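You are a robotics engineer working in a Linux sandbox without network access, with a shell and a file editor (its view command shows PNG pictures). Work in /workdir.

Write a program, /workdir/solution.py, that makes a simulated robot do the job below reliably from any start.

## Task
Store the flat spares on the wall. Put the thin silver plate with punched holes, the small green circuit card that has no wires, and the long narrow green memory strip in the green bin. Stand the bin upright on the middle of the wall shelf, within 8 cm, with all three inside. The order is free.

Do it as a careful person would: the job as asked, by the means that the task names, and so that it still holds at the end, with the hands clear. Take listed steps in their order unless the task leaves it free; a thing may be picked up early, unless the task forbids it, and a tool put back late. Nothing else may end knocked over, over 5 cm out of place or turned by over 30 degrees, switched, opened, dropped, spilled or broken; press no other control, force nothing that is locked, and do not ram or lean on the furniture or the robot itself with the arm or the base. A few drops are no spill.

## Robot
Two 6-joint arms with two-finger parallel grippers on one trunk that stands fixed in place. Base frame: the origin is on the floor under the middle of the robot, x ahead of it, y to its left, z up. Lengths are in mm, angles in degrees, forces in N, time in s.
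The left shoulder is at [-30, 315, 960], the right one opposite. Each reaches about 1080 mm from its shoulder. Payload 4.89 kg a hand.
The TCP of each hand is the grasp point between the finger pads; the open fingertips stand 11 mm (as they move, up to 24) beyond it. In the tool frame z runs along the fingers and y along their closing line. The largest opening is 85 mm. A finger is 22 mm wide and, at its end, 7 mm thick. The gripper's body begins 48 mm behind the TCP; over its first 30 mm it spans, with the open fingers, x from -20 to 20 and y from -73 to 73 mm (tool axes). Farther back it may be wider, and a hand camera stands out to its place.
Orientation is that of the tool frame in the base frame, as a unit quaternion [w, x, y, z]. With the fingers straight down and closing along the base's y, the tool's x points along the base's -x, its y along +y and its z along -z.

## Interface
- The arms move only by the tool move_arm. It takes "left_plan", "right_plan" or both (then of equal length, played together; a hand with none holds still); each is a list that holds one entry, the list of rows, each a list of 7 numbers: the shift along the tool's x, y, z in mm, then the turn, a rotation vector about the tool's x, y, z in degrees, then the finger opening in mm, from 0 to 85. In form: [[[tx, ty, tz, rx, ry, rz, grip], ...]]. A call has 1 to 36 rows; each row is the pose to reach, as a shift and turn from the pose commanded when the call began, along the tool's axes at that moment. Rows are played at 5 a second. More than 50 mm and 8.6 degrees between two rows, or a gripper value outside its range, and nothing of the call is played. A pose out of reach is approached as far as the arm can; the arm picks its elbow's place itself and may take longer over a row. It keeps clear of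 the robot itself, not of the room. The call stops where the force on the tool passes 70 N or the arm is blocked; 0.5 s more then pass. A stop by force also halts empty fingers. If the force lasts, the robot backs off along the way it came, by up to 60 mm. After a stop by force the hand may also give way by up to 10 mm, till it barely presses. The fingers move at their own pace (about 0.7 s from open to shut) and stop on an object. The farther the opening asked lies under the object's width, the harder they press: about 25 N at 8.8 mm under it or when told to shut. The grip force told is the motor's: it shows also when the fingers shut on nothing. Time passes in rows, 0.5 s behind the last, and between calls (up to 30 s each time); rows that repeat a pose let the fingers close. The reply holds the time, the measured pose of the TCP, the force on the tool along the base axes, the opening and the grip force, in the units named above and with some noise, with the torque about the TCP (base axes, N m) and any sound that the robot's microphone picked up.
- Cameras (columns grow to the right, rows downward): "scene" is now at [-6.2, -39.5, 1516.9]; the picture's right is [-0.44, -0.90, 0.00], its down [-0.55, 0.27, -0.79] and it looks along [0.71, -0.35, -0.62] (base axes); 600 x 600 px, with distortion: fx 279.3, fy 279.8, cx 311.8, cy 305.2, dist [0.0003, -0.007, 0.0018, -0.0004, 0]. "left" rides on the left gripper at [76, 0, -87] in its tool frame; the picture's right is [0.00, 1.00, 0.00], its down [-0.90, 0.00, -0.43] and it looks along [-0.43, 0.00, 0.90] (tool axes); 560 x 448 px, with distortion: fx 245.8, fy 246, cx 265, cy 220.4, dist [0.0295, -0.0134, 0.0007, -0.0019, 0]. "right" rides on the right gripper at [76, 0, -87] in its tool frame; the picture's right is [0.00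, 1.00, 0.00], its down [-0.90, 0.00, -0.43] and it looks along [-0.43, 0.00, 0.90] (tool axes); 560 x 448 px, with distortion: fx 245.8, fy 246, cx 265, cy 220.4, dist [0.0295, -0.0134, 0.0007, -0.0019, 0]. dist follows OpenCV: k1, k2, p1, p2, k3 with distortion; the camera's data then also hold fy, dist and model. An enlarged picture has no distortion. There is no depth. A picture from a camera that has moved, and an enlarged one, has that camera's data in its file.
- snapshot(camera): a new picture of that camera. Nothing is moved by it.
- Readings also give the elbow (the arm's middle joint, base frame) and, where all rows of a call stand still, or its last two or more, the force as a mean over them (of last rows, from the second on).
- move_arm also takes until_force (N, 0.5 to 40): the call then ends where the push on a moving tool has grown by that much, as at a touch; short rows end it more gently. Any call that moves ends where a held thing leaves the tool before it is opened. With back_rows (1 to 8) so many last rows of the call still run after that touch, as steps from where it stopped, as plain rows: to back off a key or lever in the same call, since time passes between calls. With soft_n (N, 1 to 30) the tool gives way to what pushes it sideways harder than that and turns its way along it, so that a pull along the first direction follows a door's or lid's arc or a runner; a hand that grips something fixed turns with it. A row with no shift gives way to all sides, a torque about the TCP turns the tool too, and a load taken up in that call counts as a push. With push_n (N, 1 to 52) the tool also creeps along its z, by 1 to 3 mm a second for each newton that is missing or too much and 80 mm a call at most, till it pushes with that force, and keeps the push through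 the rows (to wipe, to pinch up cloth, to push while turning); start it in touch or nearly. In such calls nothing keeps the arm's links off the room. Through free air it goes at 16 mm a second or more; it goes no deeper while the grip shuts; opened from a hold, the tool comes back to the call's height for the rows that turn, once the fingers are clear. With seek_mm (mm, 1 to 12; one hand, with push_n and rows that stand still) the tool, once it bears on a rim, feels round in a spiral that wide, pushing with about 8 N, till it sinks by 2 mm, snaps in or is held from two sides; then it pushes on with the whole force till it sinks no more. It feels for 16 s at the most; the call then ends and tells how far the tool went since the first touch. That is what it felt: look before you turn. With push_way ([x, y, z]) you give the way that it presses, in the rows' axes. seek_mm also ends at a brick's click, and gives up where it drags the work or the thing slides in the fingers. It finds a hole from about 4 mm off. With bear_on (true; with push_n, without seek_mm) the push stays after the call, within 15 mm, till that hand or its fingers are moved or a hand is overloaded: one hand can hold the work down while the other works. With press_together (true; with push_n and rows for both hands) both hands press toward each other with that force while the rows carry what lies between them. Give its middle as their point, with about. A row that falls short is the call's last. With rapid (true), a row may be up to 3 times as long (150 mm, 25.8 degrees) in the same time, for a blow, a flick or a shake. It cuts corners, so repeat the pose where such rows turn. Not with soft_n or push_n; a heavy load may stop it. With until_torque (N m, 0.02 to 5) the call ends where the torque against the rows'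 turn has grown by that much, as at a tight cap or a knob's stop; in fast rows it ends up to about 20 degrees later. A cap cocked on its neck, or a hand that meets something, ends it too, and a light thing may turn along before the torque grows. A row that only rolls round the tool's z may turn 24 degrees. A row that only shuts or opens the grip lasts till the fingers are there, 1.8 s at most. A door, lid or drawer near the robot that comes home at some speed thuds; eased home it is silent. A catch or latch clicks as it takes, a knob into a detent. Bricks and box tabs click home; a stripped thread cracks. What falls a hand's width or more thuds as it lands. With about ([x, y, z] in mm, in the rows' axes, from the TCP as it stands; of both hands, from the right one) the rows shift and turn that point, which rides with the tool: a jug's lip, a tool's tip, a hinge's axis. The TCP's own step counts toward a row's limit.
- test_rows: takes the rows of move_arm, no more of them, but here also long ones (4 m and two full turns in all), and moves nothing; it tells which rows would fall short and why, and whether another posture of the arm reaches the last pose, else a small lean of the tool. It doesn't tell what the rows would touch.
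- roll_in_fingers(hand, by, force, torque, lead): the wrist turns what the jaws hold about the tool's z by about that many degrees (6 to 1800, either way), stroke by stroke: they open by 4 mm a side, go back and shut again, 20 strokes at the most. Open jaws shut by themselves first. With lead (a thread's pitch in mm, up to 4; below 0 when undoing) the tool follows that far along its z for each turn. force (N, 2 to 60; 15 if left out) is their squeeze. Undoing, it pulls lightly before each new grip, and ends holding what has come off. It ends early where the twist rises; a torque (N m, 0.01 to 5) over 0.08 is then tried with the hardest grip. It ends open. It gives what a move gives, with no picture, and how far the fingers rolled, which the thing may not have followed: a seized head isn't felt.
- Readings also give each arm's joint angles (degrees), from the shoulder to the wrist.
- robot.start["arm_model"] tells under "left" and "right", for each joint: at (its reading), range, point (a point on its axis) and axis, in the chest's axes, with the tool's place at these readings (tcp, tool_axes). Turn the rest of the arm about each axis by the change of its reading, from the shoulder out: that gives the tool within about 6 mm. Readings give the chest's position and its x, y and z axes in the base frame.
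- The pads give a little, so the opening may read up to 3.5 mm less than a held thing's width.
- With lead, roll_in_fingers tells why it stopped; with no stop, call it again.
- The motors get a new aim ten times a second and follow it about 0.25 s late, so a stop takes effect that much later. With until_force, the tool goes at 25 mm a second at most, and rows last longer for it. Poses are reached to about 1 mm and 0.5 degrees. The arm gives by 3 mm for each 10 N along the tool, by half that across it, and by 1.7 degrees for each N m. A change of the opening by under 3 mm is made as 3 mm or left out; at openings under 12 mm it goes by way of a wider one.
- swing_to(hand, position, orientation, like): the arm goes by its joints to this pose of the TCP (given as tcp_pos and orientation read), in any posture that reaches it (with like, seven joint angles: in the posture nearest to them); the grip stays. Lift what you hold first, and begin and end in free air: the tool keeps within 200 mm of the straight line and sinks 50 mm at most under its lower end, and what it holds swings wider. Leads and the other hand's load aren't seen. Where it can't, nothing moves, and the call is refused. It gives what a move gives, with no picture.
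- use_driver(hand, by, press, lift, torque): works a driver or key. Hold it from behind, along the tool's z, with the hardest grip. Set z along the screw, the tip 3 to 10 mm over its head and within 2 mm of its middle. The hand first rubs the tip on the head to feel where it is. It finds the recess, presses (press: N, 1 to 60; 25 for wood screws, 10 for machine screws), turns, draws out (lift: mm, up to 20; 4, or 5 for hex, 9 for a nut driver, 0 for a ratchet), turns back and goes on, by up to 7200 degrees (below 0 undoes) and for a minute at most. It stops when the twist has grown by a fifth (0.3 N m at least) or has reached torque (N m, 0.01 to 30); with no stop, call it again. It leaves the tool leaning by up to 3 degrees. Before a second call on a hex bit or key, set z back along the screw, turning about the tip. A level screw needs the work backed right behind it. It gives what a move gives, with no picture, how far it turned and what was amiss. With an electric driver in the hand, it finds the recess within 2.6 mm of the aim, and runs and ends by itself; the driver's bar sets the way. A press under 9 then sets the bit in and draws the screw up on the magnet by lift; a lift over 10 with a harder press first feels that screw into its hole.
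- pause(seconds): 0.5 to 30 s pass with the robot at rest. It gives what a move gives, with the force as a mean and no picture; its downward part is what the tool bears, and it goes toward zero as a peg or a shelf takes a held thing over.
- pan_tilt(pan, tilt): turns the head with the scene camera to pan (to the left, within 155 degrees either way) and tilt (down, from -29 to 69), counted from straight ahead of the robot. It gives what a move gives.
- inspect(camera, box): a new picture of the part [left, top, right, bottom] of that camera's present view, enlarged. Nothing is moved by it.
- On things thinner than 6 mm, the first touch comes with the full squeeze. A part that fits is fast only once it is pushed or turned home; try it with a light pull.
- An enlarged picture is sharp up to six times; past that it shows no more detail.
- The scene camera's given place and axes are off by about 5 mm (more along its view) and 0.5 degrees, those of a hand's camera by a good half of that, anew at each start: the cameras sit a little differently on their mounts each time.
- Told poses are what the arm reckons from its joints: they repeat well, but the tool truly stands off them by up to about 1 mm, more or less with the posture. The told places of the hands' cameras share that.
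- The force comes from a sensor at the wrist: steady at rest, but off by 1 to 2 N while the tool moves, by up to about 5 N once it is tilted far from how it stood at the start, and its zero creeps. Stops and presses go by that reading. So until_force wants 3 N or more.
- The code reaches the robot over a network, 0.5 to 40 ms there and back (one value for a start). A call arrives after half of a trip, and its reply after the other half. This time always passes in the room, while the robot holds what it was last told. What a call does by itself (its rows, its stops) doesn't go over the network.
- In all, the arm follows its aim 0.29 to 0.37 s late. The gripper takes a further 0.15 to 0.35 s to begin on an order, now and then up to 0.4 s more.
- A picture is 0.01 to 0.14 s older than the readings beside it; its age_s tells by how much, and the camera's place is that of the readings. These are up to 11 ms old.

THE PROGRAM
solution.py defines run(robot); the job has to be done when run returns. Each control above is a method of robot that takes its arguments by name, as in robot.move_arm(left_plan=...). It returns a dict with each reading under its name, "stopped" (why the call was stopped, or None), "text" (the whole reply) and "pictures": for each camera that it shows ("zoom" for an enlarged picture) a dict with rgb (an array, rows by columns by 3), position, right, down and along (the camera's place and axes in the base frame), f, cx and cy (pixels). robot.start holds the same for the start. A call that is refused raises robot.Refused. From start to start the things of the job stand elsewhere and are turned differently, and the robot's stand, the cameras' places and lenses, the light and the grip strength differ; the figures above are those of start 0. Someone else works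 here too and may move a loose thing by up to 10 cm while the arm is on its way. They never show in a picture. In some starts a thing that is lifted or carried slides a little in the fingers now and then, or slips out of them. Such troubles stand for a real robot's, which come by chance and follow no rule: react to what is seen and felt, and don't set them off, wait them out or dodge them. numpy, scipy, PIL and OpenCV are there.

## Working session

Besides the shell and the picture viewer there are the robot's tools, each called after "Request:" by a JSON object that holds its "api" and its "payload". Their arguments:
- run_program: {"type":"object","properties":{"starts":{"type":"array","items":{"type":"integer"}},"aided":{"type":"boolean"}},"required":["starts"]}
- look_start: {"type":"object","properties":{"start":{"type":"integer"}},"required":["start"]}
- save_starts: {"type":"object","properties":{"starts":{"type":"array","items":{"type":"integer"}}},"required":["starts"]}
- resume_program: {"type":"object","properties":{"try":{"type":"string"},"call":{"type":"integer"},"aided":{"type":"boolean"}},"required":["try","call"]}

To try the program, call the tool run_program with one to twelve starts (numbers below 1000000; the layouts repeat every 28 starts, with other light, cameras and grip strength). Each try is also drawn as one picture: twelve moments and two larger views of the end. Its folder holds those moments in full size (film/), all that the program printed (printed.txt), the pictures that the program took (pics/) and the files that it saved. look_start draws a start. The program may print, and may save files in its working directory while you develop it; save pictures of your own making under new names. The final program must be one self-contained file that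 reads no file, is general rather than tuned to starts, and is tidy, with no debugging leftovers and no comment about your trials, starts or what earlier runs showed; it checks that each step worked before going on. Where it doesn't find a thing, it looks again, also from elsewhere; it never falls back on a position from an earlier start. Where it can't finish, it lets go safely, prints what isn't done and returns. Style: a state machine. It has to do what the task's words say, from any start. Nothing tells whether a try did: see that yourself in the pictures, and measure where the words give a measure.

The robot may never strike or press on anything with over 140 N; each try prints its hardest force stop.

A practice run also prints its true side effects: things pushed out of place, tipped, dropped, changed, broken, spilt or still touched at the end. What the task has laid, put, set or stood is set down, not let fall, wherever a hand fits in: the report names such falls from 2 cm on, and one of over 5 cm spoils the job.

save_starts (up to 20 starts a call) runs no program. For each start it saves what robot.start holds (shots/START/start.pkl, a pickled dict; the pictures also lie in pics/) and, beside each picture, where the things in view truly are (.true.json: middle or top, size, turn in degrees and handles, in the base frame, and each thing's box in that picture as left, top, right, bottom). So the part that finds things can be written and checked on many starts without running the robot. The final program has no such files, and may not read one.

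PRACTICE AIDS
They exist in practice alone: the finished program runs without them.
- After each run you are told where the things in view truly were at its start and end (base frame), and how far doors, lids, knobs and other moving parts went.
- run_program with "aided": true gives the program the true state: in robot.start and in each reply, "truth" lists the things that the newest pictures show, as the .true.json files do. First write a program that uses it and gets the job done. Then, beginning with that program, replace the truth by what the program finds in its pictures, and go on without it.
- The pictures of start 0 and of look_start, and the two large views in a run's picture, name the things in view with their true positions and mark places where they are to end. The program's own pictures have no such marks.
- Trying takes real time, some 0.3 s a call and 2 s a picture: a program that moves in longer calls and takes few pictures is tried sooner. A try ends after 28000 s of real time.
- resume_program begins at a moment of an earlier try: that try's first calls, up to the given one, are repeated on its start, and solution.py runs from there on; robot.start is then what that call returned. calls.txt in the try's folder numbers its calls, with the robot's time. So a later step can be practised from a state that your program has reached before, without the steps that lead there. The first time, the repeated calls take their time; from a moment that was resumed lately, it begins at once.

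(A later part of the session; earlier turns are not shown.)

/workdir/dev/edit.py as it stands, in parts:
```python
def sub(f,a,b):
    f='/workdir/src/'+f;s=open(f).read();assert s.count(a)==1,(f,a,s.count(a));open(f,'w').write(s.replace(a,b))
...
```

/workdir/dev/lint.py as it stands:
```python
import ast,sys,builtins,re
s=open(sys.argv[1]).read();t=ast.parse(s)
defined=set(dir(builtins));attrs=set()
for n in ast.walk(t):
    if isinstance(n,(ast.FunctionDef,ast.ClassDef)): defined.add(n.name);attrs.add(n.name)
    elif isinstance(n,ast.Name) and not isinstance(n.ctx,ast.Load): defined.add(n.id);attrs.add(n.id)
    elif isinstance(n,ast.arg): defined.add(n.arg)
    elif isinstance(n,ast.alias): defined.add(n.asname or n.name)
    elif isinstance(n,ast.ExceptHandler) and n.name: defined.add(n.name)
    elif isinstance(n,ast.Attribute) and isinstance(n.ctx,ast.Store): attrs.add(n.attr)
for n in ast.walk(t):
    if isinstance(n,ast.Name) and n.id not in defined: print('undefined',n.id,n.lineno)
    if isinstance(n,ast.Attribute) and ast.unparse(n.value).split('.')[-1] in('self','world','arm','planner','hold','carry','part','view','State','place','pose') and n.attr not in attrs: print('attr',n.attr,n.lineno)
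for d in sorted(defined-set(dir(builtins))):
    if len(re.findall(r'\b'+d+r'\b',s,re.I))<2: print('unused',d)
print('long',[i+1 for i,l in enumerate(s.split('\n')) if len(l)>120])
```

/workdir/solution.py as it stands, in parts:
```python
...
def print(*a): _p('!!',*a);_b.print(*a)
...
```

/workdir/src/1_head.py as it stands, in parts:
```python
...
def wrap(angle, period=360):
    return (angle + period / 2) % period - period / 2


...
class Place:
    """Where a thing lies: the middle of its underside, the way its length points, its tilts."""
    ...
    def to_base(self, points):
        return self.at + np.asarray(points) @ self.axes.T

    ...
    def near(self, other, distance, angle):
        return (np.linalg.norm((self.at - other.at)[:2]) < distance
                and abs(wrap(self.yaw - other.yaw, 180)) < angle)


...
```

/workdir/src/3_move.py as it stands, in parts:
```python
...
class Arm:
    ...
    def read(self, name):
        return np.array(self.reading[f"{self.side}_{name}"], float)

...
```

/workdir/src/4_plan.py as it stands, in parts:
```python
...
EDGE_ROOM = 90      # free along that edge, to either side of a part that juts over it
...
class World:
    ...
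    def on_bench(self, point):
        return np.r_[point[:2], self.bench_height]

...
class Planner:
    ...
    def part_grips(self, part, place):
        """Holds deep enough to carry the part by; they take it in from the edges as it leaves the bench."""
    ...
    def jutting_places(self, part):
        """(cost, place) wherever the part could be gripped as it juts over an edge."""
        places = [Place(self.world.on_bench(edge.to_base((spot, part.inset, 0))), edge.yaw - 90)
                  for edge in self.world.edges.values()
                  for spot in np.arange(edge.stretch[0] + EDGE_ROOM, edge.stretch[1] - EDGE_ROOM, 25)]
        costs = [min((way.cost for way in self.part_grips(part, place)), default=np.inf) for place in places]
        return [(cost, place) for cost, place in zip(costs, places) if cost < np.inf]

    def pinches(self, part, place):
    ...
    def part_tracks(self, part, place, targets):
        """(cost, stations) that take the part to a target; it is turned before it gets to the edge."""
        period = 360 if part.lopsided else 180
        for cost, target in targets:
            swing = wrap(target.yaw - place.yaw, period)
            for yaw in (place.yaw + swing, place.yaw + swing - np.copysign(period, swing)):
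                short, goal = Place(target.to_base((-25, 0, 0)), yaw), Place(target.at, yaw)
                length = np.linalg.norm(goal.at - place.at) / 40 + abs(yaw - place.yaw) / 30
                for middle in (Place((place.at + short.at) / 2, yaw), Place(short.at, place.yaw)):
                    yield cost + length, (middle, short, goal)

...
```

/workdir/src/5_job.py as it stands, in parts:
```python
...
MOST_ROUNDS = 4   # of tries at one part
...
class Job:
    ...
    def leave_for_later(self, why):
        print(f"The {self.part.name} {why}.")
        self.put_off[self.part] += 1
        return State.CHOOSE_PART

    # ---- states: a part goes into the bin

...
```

```bash
cd /workdir && cat src/2_see.py
```

```text
# ------------------------------------------------------------------ seeing

PART_MATCH = 0.62   # least correlation of a part's pattern with a picture from afar,
CLOSE_MATCH = 0.70  # with one from right above it,
INNER_MATCH = 0.60  # with one of the bin's inside,
MARKS_MATCH = 0.50  # and of its marks alone, without its outline
BIN_MATCH = 0.66    # least share of the bin's visible outline that runs along a green edge


class View:
    """A picture with its camera's model and colour maps that don't depend on the light.

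    Colours count from that of the pale background: the bench round bench_spot, if one is given.
    """

    def __init__(self, picture, bench_spot=None):
        self.position = np.array(picture["position"], float)
        self.axes = np.array([picture["right"], picture["down"], picture["along"]], float)
        self.focal = np.array([picture["f"], picture.get("fy", picture["f"])], float)
        self.centre = np.array([picture["cx"], picture["cy"]], float)
        self.distortion = np.array(picture.get("dist", np.zeros(5)), float)
        smooth = cv2.GaussianBlur(np.asarray(picture["rgb"], np.float32), (0, 0), 0.9)
        red, green, blue = np.moveaxis(np.log(smooth + 4), 2, 0)
        light = (red + green + blue) / 3
        layers = np.array([light, green - (red + blue) / 2, blue - red])
        background = layers.reshape(3, -1)
        if bench_spot is not None:
            pixels = self.project(level_grid(bench_spot, 250, 5).reshape(-1, 3))
            pixels = pixels[sample(light, pixels) > 0]
            if len(pixels) > 500:
                background = np.array([sample(layer, pixels) for layer in layers])
        low, high = np.percentile(background[0], (70, 95))
        pale = np.median(background[:, (background[0] >= low) & (background[0] <= high)], axis=1)
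        self.light, self.green, self.blue = layers - pale[:, None, None]
        self.visible = np.ones(light.shape, np.float32)

    def project(self, points):
        local = (np.asarray(points) - self.position) @ self.axes.T
        x, y = np.moveaxis(local[..., :2] / np.maximum(local[..., 2:], 1.0), -1, 0)
        k1, k2, p1, p2, k3 = self.distortion
        r2 = np.minimum(x * x + y * y, 3.0)
        radial = 1 + r2 * (k1 + r2 * (k2 + r2 * k3)) + np.clip(2 * p1 * y + 2 * p2 * x, -0.1, 0.1)
        return self.centre + self.focal * np.stack([x * radial + p2 * r2, y * radial + p1 * r2], -1)

    def rays(self, pixels):
        flat = ((np.asarray(pixels, float) - self.centre) / self.focal).reshape(-1, 1, 2)
        flat = cv2.undistortPoints(flat, np.eye(3), self.distortion)[:, 0]
        return np.c_[flat, np.ones(len(flat))] @ self.axes

    def on_level(self, pixels, height):
        rays = self.rays(pixels)
        return self.position + rays * (height - self.position[2]) / np.minimum(rays[:, 2:], -1e-3)

    def hide(self, points):
        """Leave out of all fits what lies behind the convex body with these corners."""
        outline = cv2.convexHull(np.clip(self.project(points), -5000, 5000).astype(np.int32))
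        cv2.fillConvexPoly(self.visible, outline, 0)

    def hide_beyond(self, edge):
        """Leave out of all fits what is seen past an edge of the bench."""
        rays = self.rays(np.argwhere(np.ones_like(self.visible))[:, ::-1])
        outward = np.cross(edge.at - self.position, heading(edge.yaw))
        self.visible *= (rays @ outward < 0).reshape(self.visible.shape)

    def colour_of(self, part, in_bin):
        """How much each pixel has the part's colour rather than that under it, about 0 to 1."""
        green = np.clip((self.green - abs(self.blue) / 2) / 0.2, 0, 1)
        if not part.silver:
            return green
        return 1 - green if in_bin else np.clip(-self.green / 0.05, -0.4, 1.6) * (self.light > -0.9)


def sample(image, pixels):
    return map_coordinates(image, [pixels[..., 1], pixels[..., 0]], order=1)


def level_grid(middle, radius, pitch):
    steps = np.arange(-round(radius / pitch), round(radius / pitch) + 1) * pitch
    x, y = np.meshgrid(steps, steps, indexing="ij")
    return np.asarray(middle) + np.stack([x, y, np.zeros_like(x)], -1)


def pattern(part, points, softness):
    """1 where the part shows its own colour, 0 on its marks and around it."""
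    def inside(u0, u1, v0, v1):
        u, v = points[..., 0], points[..., 1]
        depth = np.minimum(np.minimum(u - u0, u1 - u), np.minimum(v - v0, v1 - v))
        return np.clip(0.5 + depth / softness, 0, 1)

    body = inside(-part.length / 2, part.length / 2, -part.width / 2, part.width / 2)
    return np.clip(body - sum(inside(*mark) for mark in part.marks), 0, 1).astype(np.float32)


def footprint(length, width, pitch):
    u, v = np.meshgrid(np.linspace(-length / 2, length / 2, int(length / pitch) + 2),
                       np.linspace(-width / 2, width / 2, int(width / pitch) + 2))
    return np.c_[u.ravel(), v.ravel(), np.zeros(u.size)]


@lru_cache(maxsize=None)
def turned_patterns(part, pitch, margin):
    """(yaw, pattern less its mean, area that it covers) all round."""
    stack = []
    for yaw in range(0, 360, 8):
        points = level_grid(np.zeros(3), part.length / 2 + 18, pitch) @ turn("z", yaw)
        area = ((abs(points[..., 0]) < part.length / 2 + margin)
                & (abs(points[..., 1]) < part.width / 2 + margin))
        drawn = pattern(part, points, 2.5 * pitch)
        drawn = (drawn - drawn[area].mean()) * area
        stack.append((yaw, drawn / np.linalg.norm(drawn), area.astype(np.float32)))
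    return stack


class PartMatcher:
    """Correlates a part's pattern, and a margin round it, with a view."""

    def __init__(self, view, part, in_bin=False):
        self.view, self.part = view, part
        self.colour = view.colour_of(part, in_bin)
        self.margin = 0 if in_bin and not part.silver else 10

    def fit(self, guess, steps=(3, 3, 0, 3, 0, 0), margin=None):
        view, part = self.view, self.part
        margin = self.margin if margin is None else margin
        points = footprint(part.length + 2 * margin, part.width + 2 * margin, 2.0)
        pixel = np.linalg.norm(guess.at - view.position) / view.focal[0]
        drawn = pattern(part, points, max(3.0, 3.5 * pixel))

        def match(place):
            pixels = view.project(place.to_base(points + UP))
            weight = sample(view.visible, pixels)
            if weight.mean() < 0.5:
                return weight.mean() - 1
            spread = np.cov(drawn, sample(self.colour, pixels), aweights=weight)
            return spread[0, 1] / np.sqrt((spread[0, 0] + 1e-6) * (spread[1, 1] + 0.01))

        return climb(match, guess, steps)

    def find(self, middle, radius, pitch=3.0):
        """The best match on the level of middle, within radius of it."""
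        grid = level_grid(middle, radius + self.part.length / 2, pitch)
        plan = sample(self.colour * self.view.visible, self.view.project(grid)).astype(np.float32)
        best, yaws = np.zeros_like(plan), np.zeros_like(plan)
        for yaw, drawn, area in turned_patterns(self.part, pitch, self.margin):
            total, squares = cv2.filter2D(plan, -1, area), cv2.filter2D(plan * plan, -1, area)
            spread = np.maximum(squares - total ** 2 / area.sum(), 0) + 0.01 * area.sum()
            match = cv2.filter2D(plan, -1, drawn) / np.sqrt(spread)
            yaws[match > best] = yaw
            best = np.maximum(best, match)
        best[np.linalg.norm(grid - middle, axis=-1) > radius] = 0
        fits = []
        for _ in range(4):
            peak = np.unravel_index(best.argmax(), best.shape)
            fits += [self.fit(Place(grid[peak], float(yaws[peak]) + about)) for about in (0, 180)]
            best[np.linalg.norm(grid - grid[peak], axis=-1) < 4 * pitch] = 0
        return max(fits, key=lambda place: place.score)

    def identify(self, middle, radius):
        """From close by: the part's place, its height too, if both outline and marks agree; or None."""
        place = self.fit(self.find(middle, radius), (3, 3, 5, 3, 0, 0))
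        marks = self.fit(place, (1, 1, 0, 1, 0, 0), margin=0)
        return place if place.score > CLOSE_MATCH and marks.score > MARKS_MATCH else None


def shows_in_bin(view, part, bin_place):
    matcher = PartMatcher(view, part, in_bin=True)
    place = matcher.find(bin_place.at + 2 * BIN_WALL * UP, (BIN_LENGTH - part.length) / 2 + 35, pitch=2.0)
    corners = bin_place.to_local(place.to_base(footprint(part.length, part.width, part.length)))
    within = np.all(abs(corners[:, :2]) < np.array([BIN_LENGTH, BIN_WIDTH]) / 2 + 8)
    return within and matcher.fit(place, (2, 2, 4, 2, 0, 0)).score > INNER_MATCH


@lru_cache(maxsize=None)
def bin_corners(grown=0.0):
    corners = []
    for angle in range(0, 360, 90):
        middle = np.sign(heading(angle + 45)) * (BIN_LENGTH / 2 - BIN_CORNER, BIN_WIDTH / 2 - BIN_CORNER, 0)
        corners += [middle + (BIN_CORNER + grown) * heading(angle + part) + height * UP
                    for part in (0, 30, 60, 90) for height in (0, BIN_HEIGHT)]
    return np.array(corners)


def bin_outline(view, place):
    """Evenly spaced pixels on the bin's outline, and the outward normal at each."""
    hull = cv2.convexHull(view.project(place.to_base(bin_corners())).astype(np.float32))[:, 0]
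    hull = np.vstack([hull, hull[:1]])
    run = np.r_[0, np.cumsum(np.linalg.norm(np.diff(hull, axis=0), axis=1))]
    stations = np.linspace(0, run[-1], 240, endpoint=False)
    pixels = np.c_[np.interp(stations, run, hull[:, 0]), np.interp(stations, run, hull[:, 1])]
    along = np.roll(pixels, -1, 0) - np.roll(pixels, 1, 0)
    return pixels, along[:, ::-1] * (1, -1) / (np.linalg.norm(along, axis=1, keepdims=True) + 1e-9)


def fit_bin(views, guess, steps=(1, 1, 0, 0.5, 0, 0)):
    """Refine the bin's place till its outline has green inside and none outside in all views."""
    greens = [np.clip((view.green - 0.06) / 0.12, 0, 1) for view in views]

    def match(place, band, shares=(0.25, 0.5, 0.75, 1.0)):
        found = counted = 0.0
        for view, green in zip(views, greens):
            pixels, normals = bin_outline(view, place)
            reach = max(3.5, band * view.focal[0] / np.linalg.norm(guess.at - view.position))
            offsets = normals * reach * np.array(shares)[:, None, None]
            weight = sample(view.visible, pixels - offsets) * sample(view.visible, pixels + offsets)
            found += np.mean(weight * (sample(green, pixels - offsets) - sample(green, pixels + offsets)))
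            counted += np.mean(weight)
        return found / max(counted, 0.3)

    place = guess
    for band in (40, 20, 9):
        place = climb(lambda trial: match(trial, band), place, np.array(steps) * band / 2)
    return replace(place, score=match(place, 9, (0.75, 1.0)))


def find_bin(view, height):
    """The best match for the bin standing on that level, or None if nothing large is green."""
    mask = ((view.green > np.maximum(0.11, -view.blue / 2)) & (view.visible > 0)).astype(np.uint8)
    mask = cv2.morphologyEx(mask, cv2.MORPH_OPEN, np.ones((3, 3)))
    fits = []
    for contour in cv2.findContours(mask, cv2.RETR_EXTERNAL, cv2.CHAIN_APPROX_SIMPLE)[0]:
        points = view.on_level(contour[:, 0], height + 0.7 * BIN_HEIGHT)
        middle, sides, yaw = cv2.minAreaRect(points[:, :2].astype(np.float32))
        if min(sides) > 0.5 * BIN_WIDTH and 0.7 * BIN_LENGTH < max(sides) < 2.2 * BIN_LENGTH:
            fits += [fit_bin([view], Place(np.r_[middle, height], yaw + extra)) for extra in (0, 45, 90, 135)]
    return max(fits, key=lambda place: place.score, default=None)


def blue_streaks(view):
    """The pixels of each long, dark blue patch. A thin one that is blurred passes only a lower bar."""
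    for bar in (0.35, 0.25, 0.17):
        mask = ((view.blue > bar) & (view.light < -1.4 * bar) & (view.visible > 0)).astype(np.uint8)
        count, labels, stats, _ = cv2.connectedComponentsWithStats(cv2.dilate(mask, np.ones((3, 5))))
        for label in range(1, count):
            if stats[label, cv2.CC_STAT_WIDTH] >= 80:
                yield np.argwhere(labels * mask == label)[:, ::-1].astype(float)


def find_shelf(view, bench_height):
    """The middle of the shelf's top, from the ends of its level blue front edge; or None.

    The place's second axis points at the wall; its score is the edge's length in pixels.
    """
    wall = (view.blue < 0.17) * (view.light > -0.8) * view.visible
    found = []
    for pixels in blue_streaks(view):
        middle = pixels.mean(axis=0)
        along, across = np.linalg.svd(pixels - middle, full_matrices=False)[2]
        run = (pixels - middle) @ along
        beyond = middle + np.outer(np.r_[run.min() - np.arange(4, 9), run.max() + np.arange(4, 9)], along)
        if sample(wall, beyond).min() < 0.5:  # an end is hidden or out of the picture
            continue
        rays = view.rays(middle + np.outer([run.min() - 0.5, run.max() + 0.5], along))
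        if rays[:, 2].max() > -0.05:
            continue
        rays /= -rays[:, 2:]
        ends = rays * SHELF_LENGTH / np.linalg.norm(rays[1] - rays[0])
        thickness = np.ptp(pixels @ across) * SHELF_LENGTH / np.ptp(run)
        edge = view.position + ends.mean(axis=0) + SHELF_THICKNESS / 2 * UP
        if 0.5 < thickness / SHELF_THICKNESS < 3 and edge[2] > bench_height + 2 * BIN_HEIGHT:
            yaw = bearing(ends[1] - ends[0])
            yaw += 180 * (heading(yaw + 90) @ ends[0] < 0)
            found.append(Place(edge + SHELF_DEPTH / 2 * heading(yaw + 90), wrap(yaw), score=np.ptp(run)))

    def elevation(shelf):
        return (shelf.at - view.position)[2] / np.linalg.norm(shelf.at - view.position)

    return max(found, key=lambda shelf: shelf.score + 300 * elevation(shelf), default=None)


def find_edge(view, guess, doubt):
    """The edge of the bench within doubt of a guess, where its blue face meets its pale top; or None."""
    along, across = np.arange(-400, 401, 5), np.arange(-doubt - 20, doubt + 21)
    grid = np.stack([*np.meshgrid(along, across), np.zeros((len(across), len(along)))], -1)
    band = round(4 * np.linalg.norm(guess.at - view.position) / view.focal[0])
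    layers = view.blue - np.maximum(view.green - 0.1, 0), view.light, view.visible
    found = []
    for yaw in guess.yaw + np.arange(-4, 4.1, 0.2):
        pixels = view.project(Place(guess.at, yaw).to_base(grid))
        blue, light, visible = (sample(layer, pixels) for layer in layers)
        pale_beyond = np.roll((light > -0.6) & (visible > 0.99), -band, axis=0)
        drop = (np.clip(blue - np.roll(blue, -band, axis=0), 0, 1) * pale_beyond * visible)[:-band]
        row = drop.mean(axis=1).argmax()
        shown = drop[row] > 0.15
        spots = along[binary_opening(binary_closing(shown, np.ones(13)), np.ones(35))]
        if len(spots):
            fall = np.diff(blue[row:row + band + 1, shown].mean(axis=1))
            at = Place(guess.at, yaw).to_base((0, across[row] + fall.argmin() + 0.5, 0))
            found.append(Edge(at, yaw, score=drop[row].mean(), stretch=(spots[0], spots[-1])))
    return max(found, key=lambda edge: edge.score, default=None)


class BenchMap:
    """Where the bench is bare, as last seen from above."""
    PITCH, RADIUS = 5, 1100

    def __init__(self):
        self.points = level_grid(np.zeros(3), self.RADIUS, self.PITCH)
        self.bare = np.zeros(self.points.shape[:2], np.float32)

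    def update(self, view, height):
        pixels = view.project(self.points + height * UP)
        plain = (abs(view.green) < 0.08) & (abs(view.blue) < 0.35) & (abs(view.light) < 0.45)
        plain = cv2.medianBlur(sample(plain.astype(np.float32), pixels), 3)
        known = (sample(view.visible, pixels) > 0.99) & (sample(view.green, pixels) < 0.08)
        self.bare[known] = plain[known]

    def is_bare(self, points):
        return sample(self.bare, (points[:, 1::-1] + self.RADIUS) / self.PITCH) > 0.5
```

```bash
cd /workdir && cat src/3_move.py; cat dev/edit.py; cat dev/t_plan.py; cat dev/trace.py
```

```text
# ------------------------------------------------------------------ moving

WIDE_OPEN = 85
PAD_HALF_WIDTH = 11
MOST_ROWS, ROW_TURN = 36, 8.0
TRAVEL_HEIGHT = 160  # of the TCP over the bench: the hand clears all that stands there
ARM_BERTH = 180      # between the middle lines of one arm's wrist and the other arm


def tip_reach(opening):
    """How far the fingertips stand beyond the TCP: they swing forward on links as they shut."""
    return np.sqrt(57.5 ** 2 - (opening / 2 - 5.7) ** 2) - 33


def finger_blocks(opening):
    """Convex blocks, as corners in the tool frame, that hold the fingers and their links."""
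    half, tip = opening / 2, tip_reach(opening)
    sections = ((PAD_HALF_WIDTH, half, half + 8, tip), (PAD_HALF_WIDTH, half, half + 16, tip - 35),
                (19, half, half + 32, tip - 46), (20, 0, 62 + opening / 10, -75))
    return [np.array([(x, side * y, z) for width, inner, outer, z in pair
                      for x in (-width, width) for y in (inner, outer)])
            for side in (-1, 1) for pair in zip(sections, sections[1:])]


@lru_cache(maxsize=None)
def hand_points(opening):
    """Points, in the tool frame, all over the fingers, the gripper's body, its camera and the wrist."""
    points = [np.linspace(a, b, 6) for block in finger_blocks(opening) for a, b in product(block, block)]
    points += [[radius * heading(angle) + z * UP for angle in range(0, 360, 20)]
               for radius, levels in ((40, range(-80, -180, -15)), (60, range(-180, -320, -20))) for z in levels]
    points.append(list(product((58, 78, 98), (-18, 0, 18), (-80, -100, -120))))
    return np.unique(np.vstack(points).round(), axis=0)


@dataclass(frozen=True)
class Pose:
    """A pose of the TCP with a level closing line. The wrist leans toward the heading of yaw."""
    at: np.ndarray
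    yaw: float
    lean: float

    @classmethod
    def corner_on(cls, point, yaw, lean, opening):
        """The pose that has the pads' low corners to either side of a point; if upright, those ahead."""
        corner = (PAD_HALF_WIDTH if lean < 0 else -PAD_HALF_WIDTH, 0, tip_reach(opening))
        return cls(point - cls(point, yaw, lean).axes @ corner, yaw, lean)

    @cached_property
    def axes(self):
        return turn("ZY", (self.yaw, self.lean)) * (-1, 1, -1)

    def to_base(self, points):
        return self.at + np.asarray(points) @ self.axes.T

    def is_like(self, other):
        return np.linalg.norm(self.at - other.at) < 4 and np.allclose(self.axes, other.axes, atol=0.1)

    def shifted(self, shift):
        return replace(self, at=self.at + shift)

    def at_height(self, height):
        return self.shifted((height - self.at[2]) * UP)

    def drawn_back(self, distance):
        return self.shifted(-distance * self.axes[:, 2])

    def riding(self, source, target):
        """This pose after the hand has carried a level thing from one place to another."""
        swing = target.yaw - source.yaw
        return Pose(target.at + turn("z", swing) @ (self.at - source.at), self.yaw + swing, self.lean)


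def between(start, end, step, pivot=None):
    """Poses from start to end, a row apart: straight, but bowed round an upright axis at pivot."""
    line = np.linspace(start.at, end.at, 100)
    if pivot is not None:
        spokes = (line - pivot) * (1, 1, 0)
        radii = np.linalg.norm(spokes, axis=1)
        line += spokes * np.maximum(np.linspace(radii[0], radii[-1], 100).clip(max=520) / radii - 1, 0)[:, None]
    run = np.r_[0, np.cumsum(np.linalg.norm(np.diff(line, axis=0), axis=1))]
    count = max(run[-1] / step, np.hypot(end.yaw - start.yaw, end.lean - start.lean) / ROW_TURN, 1)
    return [Pose(np.array([np.interp(share * run[-1], run, column) for column in line.T]),
                 start.yaw + share * (end.yaw - start.yaw), start.lean + share * (end.lean - start.lean))
            for share in np.linspace(0, 1, int(np.ceil(count)) + 1)[1:]]


class Kinematics:
    """Closed-form joint angles of one arm, elbow up and wrist outward."""

    def __init__(self, model, chest):
        base, shoulder, _, elbow, wrist1, wrist2, wrist3 = np.array(model["point"], float)
        across, along_tool = np.array(model["axis"], float)[[1, 6]]
        self.base = base + chest
        self.upper_arm = np.linalg.norm(np.cross(elbow - shoulder, across))
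        self.forearm = np.linalg.norm(np.cross(wrist1 - elbow, across))
        self.side_step = (wrist3 - base) @ across
        self.wrist = np.linalg.norm(np.cross(wrist3 - wrist2, along_tool))
        self.hand = abs((np.array(model["tcp"]) - wrist2) @ along_tool)
        outward = np.copysign(60, self.base[1])
        self.rest = Pose(self.base + 320 * heading(outward) + 400 * UP, outward, 0)
        self.posts = None

    def keep_off(self, other):
        """Count the other arm's base and its resting upper arm as upright posts in the way."""
        self.posts = other.base + np.outer((0, other.side_step), heading(other.swing(other.rest) + 90))

    def swing(self, pose):
        wrist = pose.drawn_back(self.hand).at - self.base
        return bearing(wrist) - np.degrees(np.arcsin(min(self.side_step / np.linalg.norm(wrist[:2]), 1)))

    def slack(self, pose):
        """How many degrees the tightest joint has left at this pose; under 0 if it is out of reach."""
        x, y, z = pose.axes.T
        swing = self.swing(pose)
        across = heading(swing + 90)
        link = np.cross(z, across) / np.linalg.norm(np.cross(z, across))
        joints = pose.at - np.cumsum([0 * z, self.hand * z, self.wrist * link, self.side_step * across], axis=0)
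        span = np.linalg.norm(joints[3] - self.base)
        bend = (span ** 2 - self.upper_arm ** 2 - self.forearm ** 2) / (2 * self.upper_arm * self.forearm)
        elbow = np.degrees(np.arccos(np.clip(bend, -1, 1)))
        roll = np.degrees(np.arctan2(x @ across, y @ across))
        radius = np.linalg.norm((joints[1] - self.base)[:2])
        berth = np.linalg.norm((joints[:, None] - self.posts)[..., :2], axis=-1).min()
        return float(min(elbow - 15, 158 - elbow, 168 - abs(roll), 120 - abs(swing),
                         (radius - 250) / 10, (berth - ARM_BERTH) / 10))

    def route(self, start, end, step=40):
        """Poses that take the tool from start to end, turning it the way that the wrist allows."""
        shortest = wrap(end.yaw - start.yaw)
        for swing in (shortest, shortest - 360 * np.sign(shortest)):
            poses = between(start, replace(end, yaw=start.yaw + swing), step, self.base)
            if min(map(self.slack, poses)) > min(-2, self.slack(start) - 1):
                return poses
        return None


class Blocked(Exception):
    """A move through what should have been free air didn't get to its end."""


class Arm:
    """One arm and its hand: moves, readings and pictures."""

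    def __init__(self, robot, side):
        self.robot, self.side, self.reading = robot, side, robot.start
        self.kinematics = Kinematics(robot.start["arm_model"][side], np.array(robot.start["chest position"]))
        self.opening = WIDE_OPEN

    def read(self, name):
        return np.array(self.reading[f"{self.side}_{name}"], float)

    @property
    def axes(self):
        return Rotation.from_quat(np.roll(self.read("orientation"), -1)).as_matrix()

    @property
    def pose(self):
        x, y, z = self.axes.T
        return Pose(self.read("tcp_pos"), bearing(y) - 90, float(np.degrees(np.arctan2(x[2], -z[2]))))

    @property
    def rests(self):
        return self.is_at(self.kinematics.rest)

    def holds(self, width=None):
        """Whether the fingers press on something; if a width is given, on something about that wide."""
        least, most = (max(width - 3.5, 1), width + 4) if width else (1, WIDE_OPEN)
        return self.read("finger_force") > 4 and least < self.read("gripper_width") < most

    def rows(self, poses):
        at, axes = self.read("tcp_pos"), self.axes
        rows, last = [], np.zeros(3)
        for pose in poses:
            twist = Rotation.from_matrix(axes.T @ pose.axes).as_rotvec(degrees=True)
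            if np.linalg.norm(twist - last) > 180:  # past half a turn, it counts on the same way round
                twist -= 360 * twist / np.linalg.norm(twist)
            rows.append([*((pose.at - at) @ axes).tolist(), *twist.tolist(), float(self.opening)])
            last = twist
        return rows

    def play(self, rows, **options):
        """Play rows; True if nothing stopped them."""
        self.reading = self.robot.move_arm(**{f"{self.side}_plan": [rows]}, **options)
        return not self.reading["stopped"]

    def follow(self, poses, **options):
        """Go through the poses, settling at the end of each call; True if nothing stopped the tool."""
        for first in range(0, len(poses), MOST_ROWS - 1):
            rows = self.rows(poses[first:first + MOST_ROWS - 1])
            if not self.play(rows + rows[-1:], **options):
                return False
        return True

    def line_to(self, target, step, start=None):
        start = start or self.pose
        return between(start, replace(target, yaw=start.yaw + wrap(target.yaw - start.yaw)), step)

    def is_at(self, target):
        return np.linalg.norm(self.pose.at - target.at) < 6

    def move(self, target, step=25, **options):
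        """Go straight to the target; True if the tool got there."""
        return self.follow(self.line_to(target, step), **options) and self.is_at(target)

    def pass_through(self, targets, step):
        """Go straight from each target to the next, without a halt."""
        poses = [self.pose]
        for target in targets:
            poses += self.line_to(target, step, poses[-1])
        self.follow(poses[1:])

    def travel(self, target, step=40):
        """Swing to the target; True if the tool got there."""
        poses = self.kinematics.route(self.pose, target, step)
        return poses is not None and self.follow(poses) and (self.is_at(target) or self.move(target))

    def can_visit(self, targets):
        """Whether the arm gets through these poses in turn without meeting the robot itself."""
        path = [self.pose]
        for target in targets:
            leg = self.kinematics.route(path[-1], target)
            if leg is None:
                return False
            path += leg
        rows = self.rows(path[1:])
        rows = rows[::-int(np.ceil(len(rows) / MOST_ROWS))][::-1]
        return "fall short" not in self.robot.test_rows(**{f"{self.side}_plan": [rows]})["text"]

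    def lower_to_touch(self, expected, leeway, force=4):
        """Sink till something bears the tool, creeping within leeway of where that is expected.

        Gives how far above the expected pose the tool was stopped, or None if it wasn't.
        """
        poses = self.line_to(expected.at_height(min(expected.at[2] + leeway, self.pose.at[2])), 20)
        poses += between(poses[-1], poses[-1].at_height(expected.at[2] - leeway), 1.5)
        return None if self.follow(poses, until_force=force) else self.pose.at[2] - expected.at[2]

    def set_fingers(self, opening, press_down=None):
        """Open or shut the fingers in place, if asked while pressing them down with that force."""
        rows, options = [], {}
        if press_down:
            rows = [[0.0] * 6 + [float(self.opening)]] * 3
            options = dict(push_n=press_down, push_way=(-UP @ self.axes).tolist())
        self.opening = opening
        self.play(rows + [[0.0] * 6 + [float(opening)]] * 3, **options)

    def press_along(self, target, force):
        """Press down with that force, and go straight to the target while keeping it up."""
        self.follow([self.pose] * 5 + self.line_to(target, 6), push_n=force, push_way=(-UP @ self.axes).tolist())

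    def set_down(self, pose, leeway, overhang=0.0):
        """Lower the held thing till it rests within leeway of that pose; True if it does.

        One that juts out by overhang may have swung down. If it comes to stand on that end,
        it is laid over about it.
        """
        for _ in range(5):
            early = self.lower_to_touch(pose, leeway, force=4 if overhang else 7)
            if early is None or not self.holds() or early > leeway + overhang + 5:
                return False
            if early < leeway + 5:
                return True
            ahead = min(overhang - np.sqrt(max(overhang ** 2 - early ** 2, 0)), 70)
            standing = pose.shifted(early * UP)
            self.move(standing.shifted(10 * UP))
            self.move(standing.shifted(10 * UP + ahead * heading(pose.yaw)), until_force=4)
            self.press_along(standing.shifted(10 * UP), 8)
        return False

    def look(self, bench_spot=None):
        return self.view_of(self.robot.snapshot(camera=self.side)["pictures"][self.side], bench_spot)

    def view_of(self, picture, bench_spot=None):
        """A picture of this hand's camera, with the hand itself left out."""
        view = View(picture, bench_spot)
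        palm = np.array(list(product((-40, 40), (-40, 40), (-68, -85))))
        for block in finger_blocks(self.read("gripper_width")) + [palm]:
            view.hide(self.read("tcp_pos") + block @ self.axes.T)
        view.visible = cv2.erode(view.visible, np.ones((15, 15)))
        return view


def sub(f,a,b):
    f='/workdir/src/'+f;s=open(f).read();assert s.count(a)==1,(f,a,s.count(a));open(f,'w').write(s.replace(a,b))
def span(f,a,z,b):
    f='/workdir/src/'+f;s=open(f).read();i=s.index(a);j=s.index(z,i+1) if z else len(s);open(f,'w').write(s[:i]+b+s[j:])
exec(open('/workdir/dev/lib.py').read())
from multiprocessing import Pool
def one(job):
    s,seed=job
    rng=np.random.default_rng(seed*100+s)
    T={}
    for c in ['scene','left','right']:
        for t in json.load(open(f'/workdir/shots/{s}/pics/000_{c}.true.json'))['things']: T.setdefault(t['name'],t)
    class R: start=pickle.load(open(f'/workdir/shots/{s}/start.pkl','rb'))
    w=World();arms=[Arm(R,'left'),Arm(R,'right')];P=Planner(w,arms);e=dict(truth=T);arms[0].kinematics.keep_off(arms[1].kinematics);arms[1].kinematics.keep_off(arms[0].kinematics)
    w.bench_height=760;w.bin=tplace(e,'bin');B=Place(w.bin.at,w.bin.yaw-180)
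    w.shelf=Place(B.to_base((10,475,438)),B.yaw);w.edges={0:Edge(B.to_base((0,-150,0)),B.yaw,stretch=(-400,460)),1:Edge(B.to_base((551,0,0)),B.yaw+90,stretch=(-145,165))}
    for a in arms:
        v=a.view_of(R.start['pictures'][a.side],w.bin.at);v.hide(w.bin.to_base(bin_corners(4)));w.bench.update(v,760)
    w.lying={p:tplace(e,p) for p in PARTS};out=f'{s}'
    best=lambda g,n=None:min(islice(g,n),key=lambda x:x.cost,default=None)
    for p in PARTS:
        if seed:
            for _ in range(50):
                q=Place(w.lying[p].at+rng.uniform(40,100)*heading(rng.uniform(0,360)),w.lying[p].yaw+rng.uniform(-60,60))
                body=q.to_base(footprint(p.length,p.width,10)+UP);l=w.edges[0].to_local(body)
                if w.gap(body,but=p)>8 and l[:,1].min()>-10 and l[:,1].max()<310 and l[:,0].max()<560: w.lying[p]=q;break
        t=time.time()
        for n,g,k in (('grip',P.part_grips,None),('shift',P.part_shifts,6),('SLIDE',P.part_slides,9)):
            b=best(g(p,w.lying[p]),k)
            if b: break
        out+=f" | {p.name[-5:]} "+(f"{n} {b.arm.side[0]} c{b.cost:.0f} l{b.plan.pose.lean}" if b else 'NONE')
        if b and n=='shift':
            g=best(P.part_grips(p,b.plan.stations[-1]));out+=f" t{b.plan.stations[-1].yaw-b.plan.place.yaw:.0f} d{np.linalg.norm(b.plan.stations[-1].at-w.lying[p].at):.0f} >{g.arm.side[0]} l{g.plan.pose.lean}"
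        out+=f' {time.time()-t:.1f}s';del w.lying[p]
    if seed: w.bin=Place(w.bin.at+B.axes@(rng.uniform(-100,100),rng.uniform(-50,40),0),w.bin.yaw+rng.uniform(-25,25))
    b=best(P.bin_carries());out+=' | bin '+(f"{b.arm.side[0]} c{b.cost:.0f} l{b.plan.grip.lean}" if b else 'NONE')
    return out
cv2.setNumThreads(1)
with Pool(os.cpu_count()) as p:
    for o in p.imap(one,[(s,int(k)) for k in sys.argv[1:] for s in range(28)]): print(o,flush=True)


# ---- development trace (not part of the final program)
import json as _json, time as _time, builtins as _b
_T={};_F=open('trace.txt','w');_S=[]
def _p(*a): _b.print(*a,file=_F,flush=True)
def print(*a): _p('!!',*a);_b.print(*a)
def _f(x): return np.round(np.asarray(x,float),1).tolist()
class _Spy:
    def __init__(s,robot):
        s._r=robot;s.start=robot.start;s.Refused=robot.Refused;s.n=0;s.log=[];s.state='';s._note('start',robot.start)
    def _note(s,name,r):
        t=r.get('truth') or []
        t=t['things'] if isinstance(t,dict) else t
        t={x['name']:x for x in t if x['name'] in ('port plate','memory module','scrap card','board bin','parts shelf')}
        _T.update(t)
        if 'left_tcp_pos' in r: s.last={k:v for k,v in r.items() if k.startswith(('left_','right_'))}
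        if r.get('pictures'):
            s.log.append(dict(n=s.n,state=s.state,cams=list(r['pictures']),truth=t,reading=s.last))
            _json.dump(s.log,open('log.json','w'))
    def __getattr__(s,name):
        def call(**k):
            s.n+=1;r=getattr(s._r,name)(**k);s._note(name,r)
            if name=='move_arm':
                a='left' if 'left_plan' in k else 'right'
                extra=[l[:75].replace('the force on the tool changed by as much as','touch') for l in r['text'].split('\n') if not l.startswith(('time','left_','right_','chest','head','left joints','right joints'))]
                _p(f"     {s.n} t{r['time']} {a[0]} n{len(k[a+'_plan'][0])} {r[a+'_tcp_pos']} F{r[a+'_ft_force']} w{r[a+'_gripper_width']}/{r[a+'_finger_force']}",*extra)
            elif name=='test_rows':
                if 'short' in r['text']: _p('     test',list(k)[0][0],r['text'][:150].replace('\n',' '))
            else: _p(f'     {s.n} {name} #{len(s.log)-1}')
            return r
        return call
_NAMES={PLATE:('port plate',90),STRIP:('memory module',0),CARD:('scrap card',0),'bin':('board bin',90),'shelf':('parts shelf',0),'edge':('',0)}
def _err(key,p):
    if isinstance(p,tuple): return _err(key,p[0])+f' spots {len(p[1])}'
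    if not p: return 'none'
    o=f"{_f(p.at)} yaw {p.yaw:.1f} score {p.score:.2f}"+(f" tilts {p.pitch:.1f} {p.roll:.1f}" if p.tilt else '')
    if hasattr(p,'stretch'): o+=f' stretch {_f(p.stretch)}'
    t=_T.get(_NAMES.get(key,('',))[0])
    if t:
        c=t.get('top') or [*t['centre'][:2],t['foot_top_z'][0]]
        o+=f" ERR {_f(p.at-c)} {wrap(p.yaw-t['yaw']-_NAMES[key][1],180):.1f} tilt {t.get('tilt')}"
    return o
def _spy(f,name,key):
    def g(*a,**k):
        _spy.depth+=1
        try: r=f(*a,**k)
        finally: _spy.depth-=1
        kk=key if isinstance(key,str) else key(a)
        if not _spy.depth or k.get('margin')==0: _p('   ',name,getattr(kk,'name',''),_err(kk,r))
        return r
    return g
_spy.depth=0
for _n,_k in (('fit_bin','bin'),('find_bin','bin'),('find_shelf','shelf'),('find_edge','edge')): globals()[_n]=_spy(globals()[_n],_n,_k)
for _n in ('find','fit','identify'): setattr(PartMatcher,_n,_spy(getattr(PartMatcher,_n),_n,lambda a:a[0].part))
def _spy_state(name):
    f=getattr(Job,name)
    def g(self):
        self.robot.state=f"{name} {self.part.name if self.part else ''}";_p('==',self.robot.state,f'cpu {_time.process_time():.0f}')
        _S.append(name.split('_')[0][:4]+(name.split('_')[-1][0].upper() if '_' in name else ''));return f(self)
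    setattr(Job,name,g)
for _s in State: _spy_state(_s.name.lower())
def run(robot):
    try: Job(_Spy(robot)).run()
    finally: _b.print(' '.join(_S))
```

```bash
cd /workdir && cat > /tmp/e1.py <<'EOF'
exec(open('/workdir/dev/edit.py').read())
sub('2_see.py','''        green = np.clip((self.green - abs(self.blue) / 2) / 0.2, 0, 1)
        if not part.silver:
            return green
        return 1 - green if in_bin else np.clip(-self.green / 0.05, -0.4, 1.6) * (self.light > -0.9)
''','''        if in_bin:
            green = np.clip((self.green - abs(self.blue) / 2) / 0.2, 0, 1)
            return 1 - green if part.silver else green
        if part.silver:
            return np.clip(-self.green / 0.05, -0.4, 1.6) * (self.light > -0.9)
        return np.clip(self.green / 0.25, 0, 1)
''')
sub('2_see.py','INNER_MATCH = 0.60','INNER_MATCH = 0.61')
sub('4_plan.py','''        """(cost, place) wherever the part could be gripped as it juts over an edge."""
        places = [Place(self.world.on_bench(edge.to_base((spot, part.inset, 0))), edge.yaw - 90)
                  for edge in self.world.edges.values()
                  for spot in np.arange(edge.stretch[0] + EDGE_ROOM, edge.stretch[1] - EDGE_ROOM, 25)]
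        costs = [min((way.cost for way in self.part_grips(part, place)), default=np.inf) for place in places]
        return [(cost, place) for cost, place in zip(costs, places) if cost < np.inf]
''','''        """(cost, place) wherever the part could be gripped as it juts over an edge, and just beside it too."""
        found = []
        for edge in self.world.edges.values():
            places = [Place(self.world.on_bench(edge.to_base((spot, part.inset, 0))), edge.yaw - 90)
                      for spot in np.arange(edge.stretch[0] + EDGE_ROOM - 10, edge.stretch[1] - EDGE_ROOM + 10, 10)]
            costs = [min((way.cost for way in self.part_grips(part, place)), default=np.inf) for place in places]
            found += [(max(costs[n - 1:n + 2]), places[n]) for n in range(1, len(places) - 1, 2)]
        return [(cost, place) for cost, place in found if cost < np.inf]
''')
sub('4_plan.py','''        for cost, target in targets:
            swing = wrap(target.yaw - place.yaw, period)
''','''        for cost, target in targets:
            if target.near(place, 15, 10):  # drawing it there would change too little
                continue
            swing = wrap(target.yaw - place.yaw, period)
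''')
EOF
python3 /tmp/e1.py && ./build.sh && nproc && time python3 dev/t_plan.py 0 1
```

```text
1660 solution.py
2
0 | plate shift l c8 l-25 t-47 d92 >r l0 1.2s | strip shift r c11 l25 t4 d125 >r l0 1.5s |  card shift r c19 l35 t-5 d176 >r l0 1.3s | bin r c2 l-40
1 | plate shift r c4 l25 t-4 d100 >l l0 1.1s | strip shift r c19 l25 t37 d23 >r l20 1.7s |  card shift r c15 l25 t-83 d241 >r l0 1.1s | bin r c2 l-45
2 | plate shift l c7 l25 t30 d154 >l l0 1.8s | strip shift r c11 l25 t-77 d86 >r l0 1.1s |  card shift r c14 l25 t49 d223 >r l0 1.0s | bin r c0 l-35
3 | plate shift l c12 l25 t-70 d220 >l l0 2.1s | strip shift r c15 l25 t74 d246 >r l0 1.2s |  card shift r c22 l25 t112 d375 >r l0 1.0s | bin r c2 l-45
4 | plate shift l c8 l25 t57 d121 >l l0 1.3s | strip shift r c18 l25 t-37 d89 >r l20 1.4s |  card shift r c18 l25 t177 d123 >r l0 1.3s | bin r c2 l-45
5 | plate shift r c8 l25 t-63 d100 >r l0 1.2s | strip shift r c14 l25 t-89 d209 >r l0 1.8s |  card shift r c20 l15 t51 d359 >r l0 1.0s | bin r c2 l-45
6 | plate shift l c8 l25 t-45 d142 >l l0 1.3s | strip shift r c12 l25 t-23 d203 >r l0 1.2s |  card shift r c14 l25 t15 d301 >r l0 1.3s | bin r c2 l-45
7 | plate shift r c8 l25 t-38 d140 >r l0 1.6s | strip shift r c17 l25 t27 d307 >r l0 1.3s |  card shift r c16 l25 t-67 d308 >r l0 0.9s | bin r c2 l-45
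8 | plate shift r c14 l25 t83 d185 >r l0 1.2s | strip shift r c11 l25 t-89 d98 >r l0 1.2s |  card shift r c18 l25 t-128 d323 >r l0 1.2s | bin r c2 l-40
9 | plate shift r c9 l25 t63 d108 >r l0 1.2s | strip shift r c14 l25 t-31 d310 >r l0 1.2s |  card shift r c16 l25 t-181 d202 >r l0 1.4s | bin r c2 l-40
10 | plate shift l c8 l25 t-52 d124 >l l0 1.7s | strip shift r c19 l25 t57 d90 >r l20 1.9s |  card shift r c12 l25 t-108 d138 >r l0 1.8s | bin r c2 l-45
11 | plate shift r c11 l-25 t-73 d141 >r l0 1.9s | strip shift r c14 l25 t-44 d245 >r l0 1.9s |  card shift r c10 l25 t-7 d183 >r l0 1.3s | bin r c2 l-40
12 | plate shift l c10 l25 t50 d192 >r l0 2.7s | strip SLIDE r c8 l45 9.7s |  card shift r c11 l25 t-37 d57 >r l0 0.9s | bin r c1 l-40
13 | plate shift l c7 l25 t48 d99 >r l0 1.9s | strip SLIDE r c11 l45 4.4s |  card shift r c17 l25 t-146 d196 >r l0 1.1s | bin r c1 l-40
14 | plate shift l c5 l25 t3 d132 >r l0 1.4s | strip shift r c15 l25 t89 d277 >r l0 1.2s |  card shift r c11 l25 t65 d118 >r l0 0.9s | bin r c1 l-40
15 | plate shift l c7 l25 t-39 d121 >r l0 1.1s | strip NONE 3.8s |  card shift r c11 l25 t-75 d119 >r l0 1.0s | bin r c1 l-40
16 | plate shift l c9 l25 t-66 d128 >l l0 1.3s | strip shift r c16 l25 t-33 d276 >r l0 1.1s |  card shift r c15 l25 t-111 d189 >r l0 0.9s | bin r c0 l-35
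17 | plate shift l c7 l25 t59 d58 >r l0 1.2s | strip shift r c13 l25 t-5 d254 >r l0 1.1s |  card shift r c15 l25 t-40 d50 >r l20 0.9s | bin r c1 l-40
18 | plate shift l c9 l25 t63 d135 >r l0 1.3s | strip SLIDE r c6 l45 2.8s |  card shift r c23 l35 t-153 d132 >r l0 1.0s | bin r c1 l-40
19 | plate shift r c8 l25 t39 d174 >l l0 1.3s | strip shift r c18 l25 t-46 d110 >r l20 1.2s |  card shift r c12 l25 t107 d112 >r l0 1.1s | bin r c2 l-45
20 | plate shift l c6 l25 t-13 d130 >l l0 1.3s | strip shift r c16 l25 t-59 d292 >r l0 1.3s |  card shift r c11 l25 t-57 d108 >r l0 1.2s | bin r c2 l-45
21 | plate shift r c8 l25 t41 d131 >l l0 1.3s | strip shift r c11 l25 t28 d179 >r l0 1.1s |  card shift r c16 l25 t-124 d205 >r l0 1.1s | bin r c2 l-45
22 | plate shift r c8 l25 t44 d130 >r l0 1.2s | strip shift r c16 l25 t-56 d281 >r l0 1.0s |  card shift r c22 l-25 t-158 d163 >r l0 1.1s | bin r c1 l-40
23 | plate shift l c10 l25 t73 d152 >l l0 1.2s | strip shift r c12 l25 t14 d223 >r l0 1.0s |  card shift r c13 l25 t90 d156 >r l0 0.9s | bin r c2 l-45
24 | plate shift r c5 l25 t-15 d57 >r l0 1.4s | strip shift r c15 l25 t2 d341 >r l0 1.7s |  card shift r c15 l25 t-26 d347 >r l0 1.4s | bin r c2 l-40
25 | plate shift l c9 l25 t33 d220 >l l0 1.5s | strip shift r c21 l35 t-22 d337 >r l0 1.2s |  card shift r c18 l25 t101 d329 >r l0 1.0s | bin r c1 l-40
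26 | plate shift r c6 l25 t29 d108 >r l0 1.2s | strip shift r c16 l25 t-82 d306 >r l0 1.2s |  card shift r c14 l25 t-76 d193 >r l0 1.1s | bin r c1 l-40
27 | plate shift l c7 l25 t10 d171 >l l0 1.2s | strip SLIDE r c6 l10 3.4s |  card shift r c15 l25 t116 d190 >r l0 0.9s | bin r c1 l-40
0 | plate shift r c5 l25 t-22 d62 >r l0 1.3s | strip shift r c8 l25 t-56 d39 >r l0 1.3s |  card shift r c10 l25 t-28 d116 >r l0 1.3s | bin r c2 l-40
1 | plate shift r c8 l25 t-55 d114 >l l0 1.3s | strip shift r c21 l15 t-10 d88 >r l20 1.4s |  card shift r c14 l25 t-53 d258 >r l0 0.9s | bin r c2 l-45
2 | plate shift l c5 l25 t-9 d112 >l l0 1.6s | strip shift r c8 l25 t-73 d30 >r l0 1.0s |  card shift r c13 l25 t-10 d186 >r l0 0.8s | bin r c0 l-35
3 | plate shift r c12 l25 t86 d190 >l l0 1.1s | strip shift r c16 l25 t45 d254 >r l0 1.1s |  card shift r c21 l25 t148 d299 >r l0 0.9s | bin r c0 l-35
4 | plate shift l c5 l25 t27 d88 >l l0 1.1s | strip shift r c12 l25 t48 d233 >r l0 1.2s |  card shift r c21 l25 t-155 d145 >r l0 1.0s | bin r c2 l-45
5 | plate shift r c7 l25 t-15 d164 >r l0 1.2s | strip shift r c10 l25 t63 d133 >r l0 1.1s |  card shift r c17 l25 t65 d284 >r l0 1.1s | bin r c2 l-45
6 | plate shift l c7 l25 t-2 d207 >l l0 1.5s | strip shift r c17 l25 t-2 d255 >r l0 1.2s |  card shift r c14 l25 t67 d267 >r l0 1.0s | bin r c2 l-45
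7 | plate shift r c6 l25 t-38 d62 >r l0 1.2s | strip shift r c20 l25 t18 d341 >r l0 1.1s |  card shift r c21 l25 t-24 d322 >r l0 1.7s | bin r c1 l-30
8 | plate shift r c9 l25 t-51 d189 >r l0 1.3s | strip shift r c14 l25 t-38 d158 >r l0 1.6s |  card shift r c16 l25 t-121 d325 >r l0 1.6s | bin r c2 l-40
9 | plate shift r c10 l25 t33 d179 >r l0 1.9s | strip shift r c12 l25 t6 d250 >r l0 1.3s |  card shift r c18 l25 t174 d167 >r l0 1.6s | bin r c2 l-40
10 | plate shift l c7 l25 t-78 d29 >l l0 1.2s | strip shift r c16 l25 t-69 d61 >r l20 1.0s |  card shift r c14 l25 t-162 d76 >r l0 0.9s | bin r c2 l-45
11 | plate shift r c11 l-25 t-74 d142 >r l0 1.2s | strip shift r c10 l25 t3 d171 >r l0 1.1s |  card shift r c14 l25 t-33 d196 >r l0 1.2s | bin r c2 l-40
12 | plate shift l c8 l25 t14 d205 >r l0 1.1s | strip SLIDE r c4 l10 7.2s |  card shift r c13 l25 t-15 d170 >r l0 1.0s | bin r c2 l-40
13 | plate shift l c11 l25 t-89 d135 >r l0 1.2s | strip SLIDE r c2 l25 3.4s |  card shift r c17 l25 t171 d167 >r l0 1.2s | bin r c0 l-35
14 | plate shift l c8 l25 t11 d215 >r l0 1.6s | strip SLIDE r c2 l25 3.9s |  card shift r c17 l25 t124 d142 >r l0 0.9s | bin r c1 l-40
15 | plate shift r c7 l25 t7 d200 >r l0 1.3s | strip SLIDE r c7 l10 5.8s |  card shift r c11 l25 t-15 d126 >r l0 0.9s | bin r c1 l-40
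16 | plate shift l c7 l25 t-78 d32 >l l0 1.2s | strip shift r c13 l25 t-11 d257 >r l0 1.2s |  card shift r c9 l25 t-54 d139 >r l0 1.0s | bin r c0 l-35
17 | plate shift l c8 l25 t47 d142 >r l0 1.8s | strip shift r c13 l25 t17 d198 >r l0 1.2s |  card shift r c18 l25 t2 d291 >r l0 1.0s | bin r c2 l-35
18 | plate shift l c12 l25 t90 d183 >r l0 1.3s | strip shift r c14 l25 t14 d302 >r l0 1.5s |  card shift r c17 l25 t171 d173 >r l0 1.0s | bin r c1 l-40
19 | plate shift r c9 l-25 t26 d150 >l l0 1.3s | strip shift r c15 l25 t-8 d102 >r l20 1.2s |  card shift r c9 l25 t103 d100 >r l0 1.0s | bin r c0 l-35
20 | plate shift l c8 l25 t17 d217 >l l0 1.3s | strip shift r c16 l25 t-56 d310 >r l0 1.6s |  card shift r c17 l25 t-64 d177 >r l0 1.0s | bin r c2 l-35
21 | plate shift l c6 l25 t2 d172 >l l0 1.3s | strip shift r c13 l25 t7 d141 >r l0 1.2s |  card shift r c11 l25 t-94 d135 >r l0 0.9s | bin r c2 l-45
22 | plate shift l c11 l25 t59 d211 >r l0 1.2s | strip shift r c14 l25 t-57 d219 >r l0 1.1s |  card shift r c14 l25 t153 d139 >r l0 0.9s | bin r c2 l-40
23 | plate shift l c12 l25 t-73 d230 >l l0 1.1s | strip shift r c16 l25 t-23 d278 >r l0 1.1s |  card shift r c13 l25 t61 d245 >r l0 1.0s | bin r c2 l-45
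24 | plate shift r c10 l25 t-71 d131 >r l0 1.4s | strip shift r c12 l25 t9 d298 >r l0 1.4s |  card shift r c26 l15 t-75 d60 >r l10 1.4s | bin r c5 l-35
25 | plate shift l c8 l25 t46 d127 >l l0 1.8s | strip shift r c18 l25 t-56 d361 >r l0 1.2s |  card shift r c15 l25 t73 d299 >r l0 1.2s | bin r c0 l-35
26 | plate shift r c10 l25 t81 d134 >r l0 1.3s | strip SLIDE r c3 l10 5.1s |  card shift r c10 l25 t-28 d147 >r l0 0.9s | bin r c0 l-35
27 | plate shift l c8 l25 t34 d183 >r l0 1.3s | strip shift r c21 l35 t-46 d375 >r l0 1.5s |  card shift r c12 l25 t144 d102 >r l0 1.2s | bin r c0 l-35
real	2m35.360s
user	4m42.017s
sys	0m0.911s
```

```bash
cd /workdir && cat > /tmp/e2.py <<'EOF'
exec(open('/workdir/dev/edit.py').read())
sub('5_job.py','''        print(f"The {self.part.name} {why}.")
        self.put_off[self.part] += 1
''','''        self.put_off[self.part] += 1
        fate = "left for later" if self.put_off[self.part] < MOST_ROUNDS else "given up"
        print(f"The {self.part.name} {why}; it is {fate}.")
''')
EOF
python3 /tmp/e2.py && ./build.sh final && python3 dev/lint.py solution.py; ./build.sh; ls; ls runs 2>/dev/null | tail -5
```

```text
1596 solution.py
long []
1661 solution.py
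__pycache__
build.sh
dev
pics
runs
shots
solution.py
src
start0
tab.py
023_start76
023_start77
023_start78
023_start79
023_start82
```

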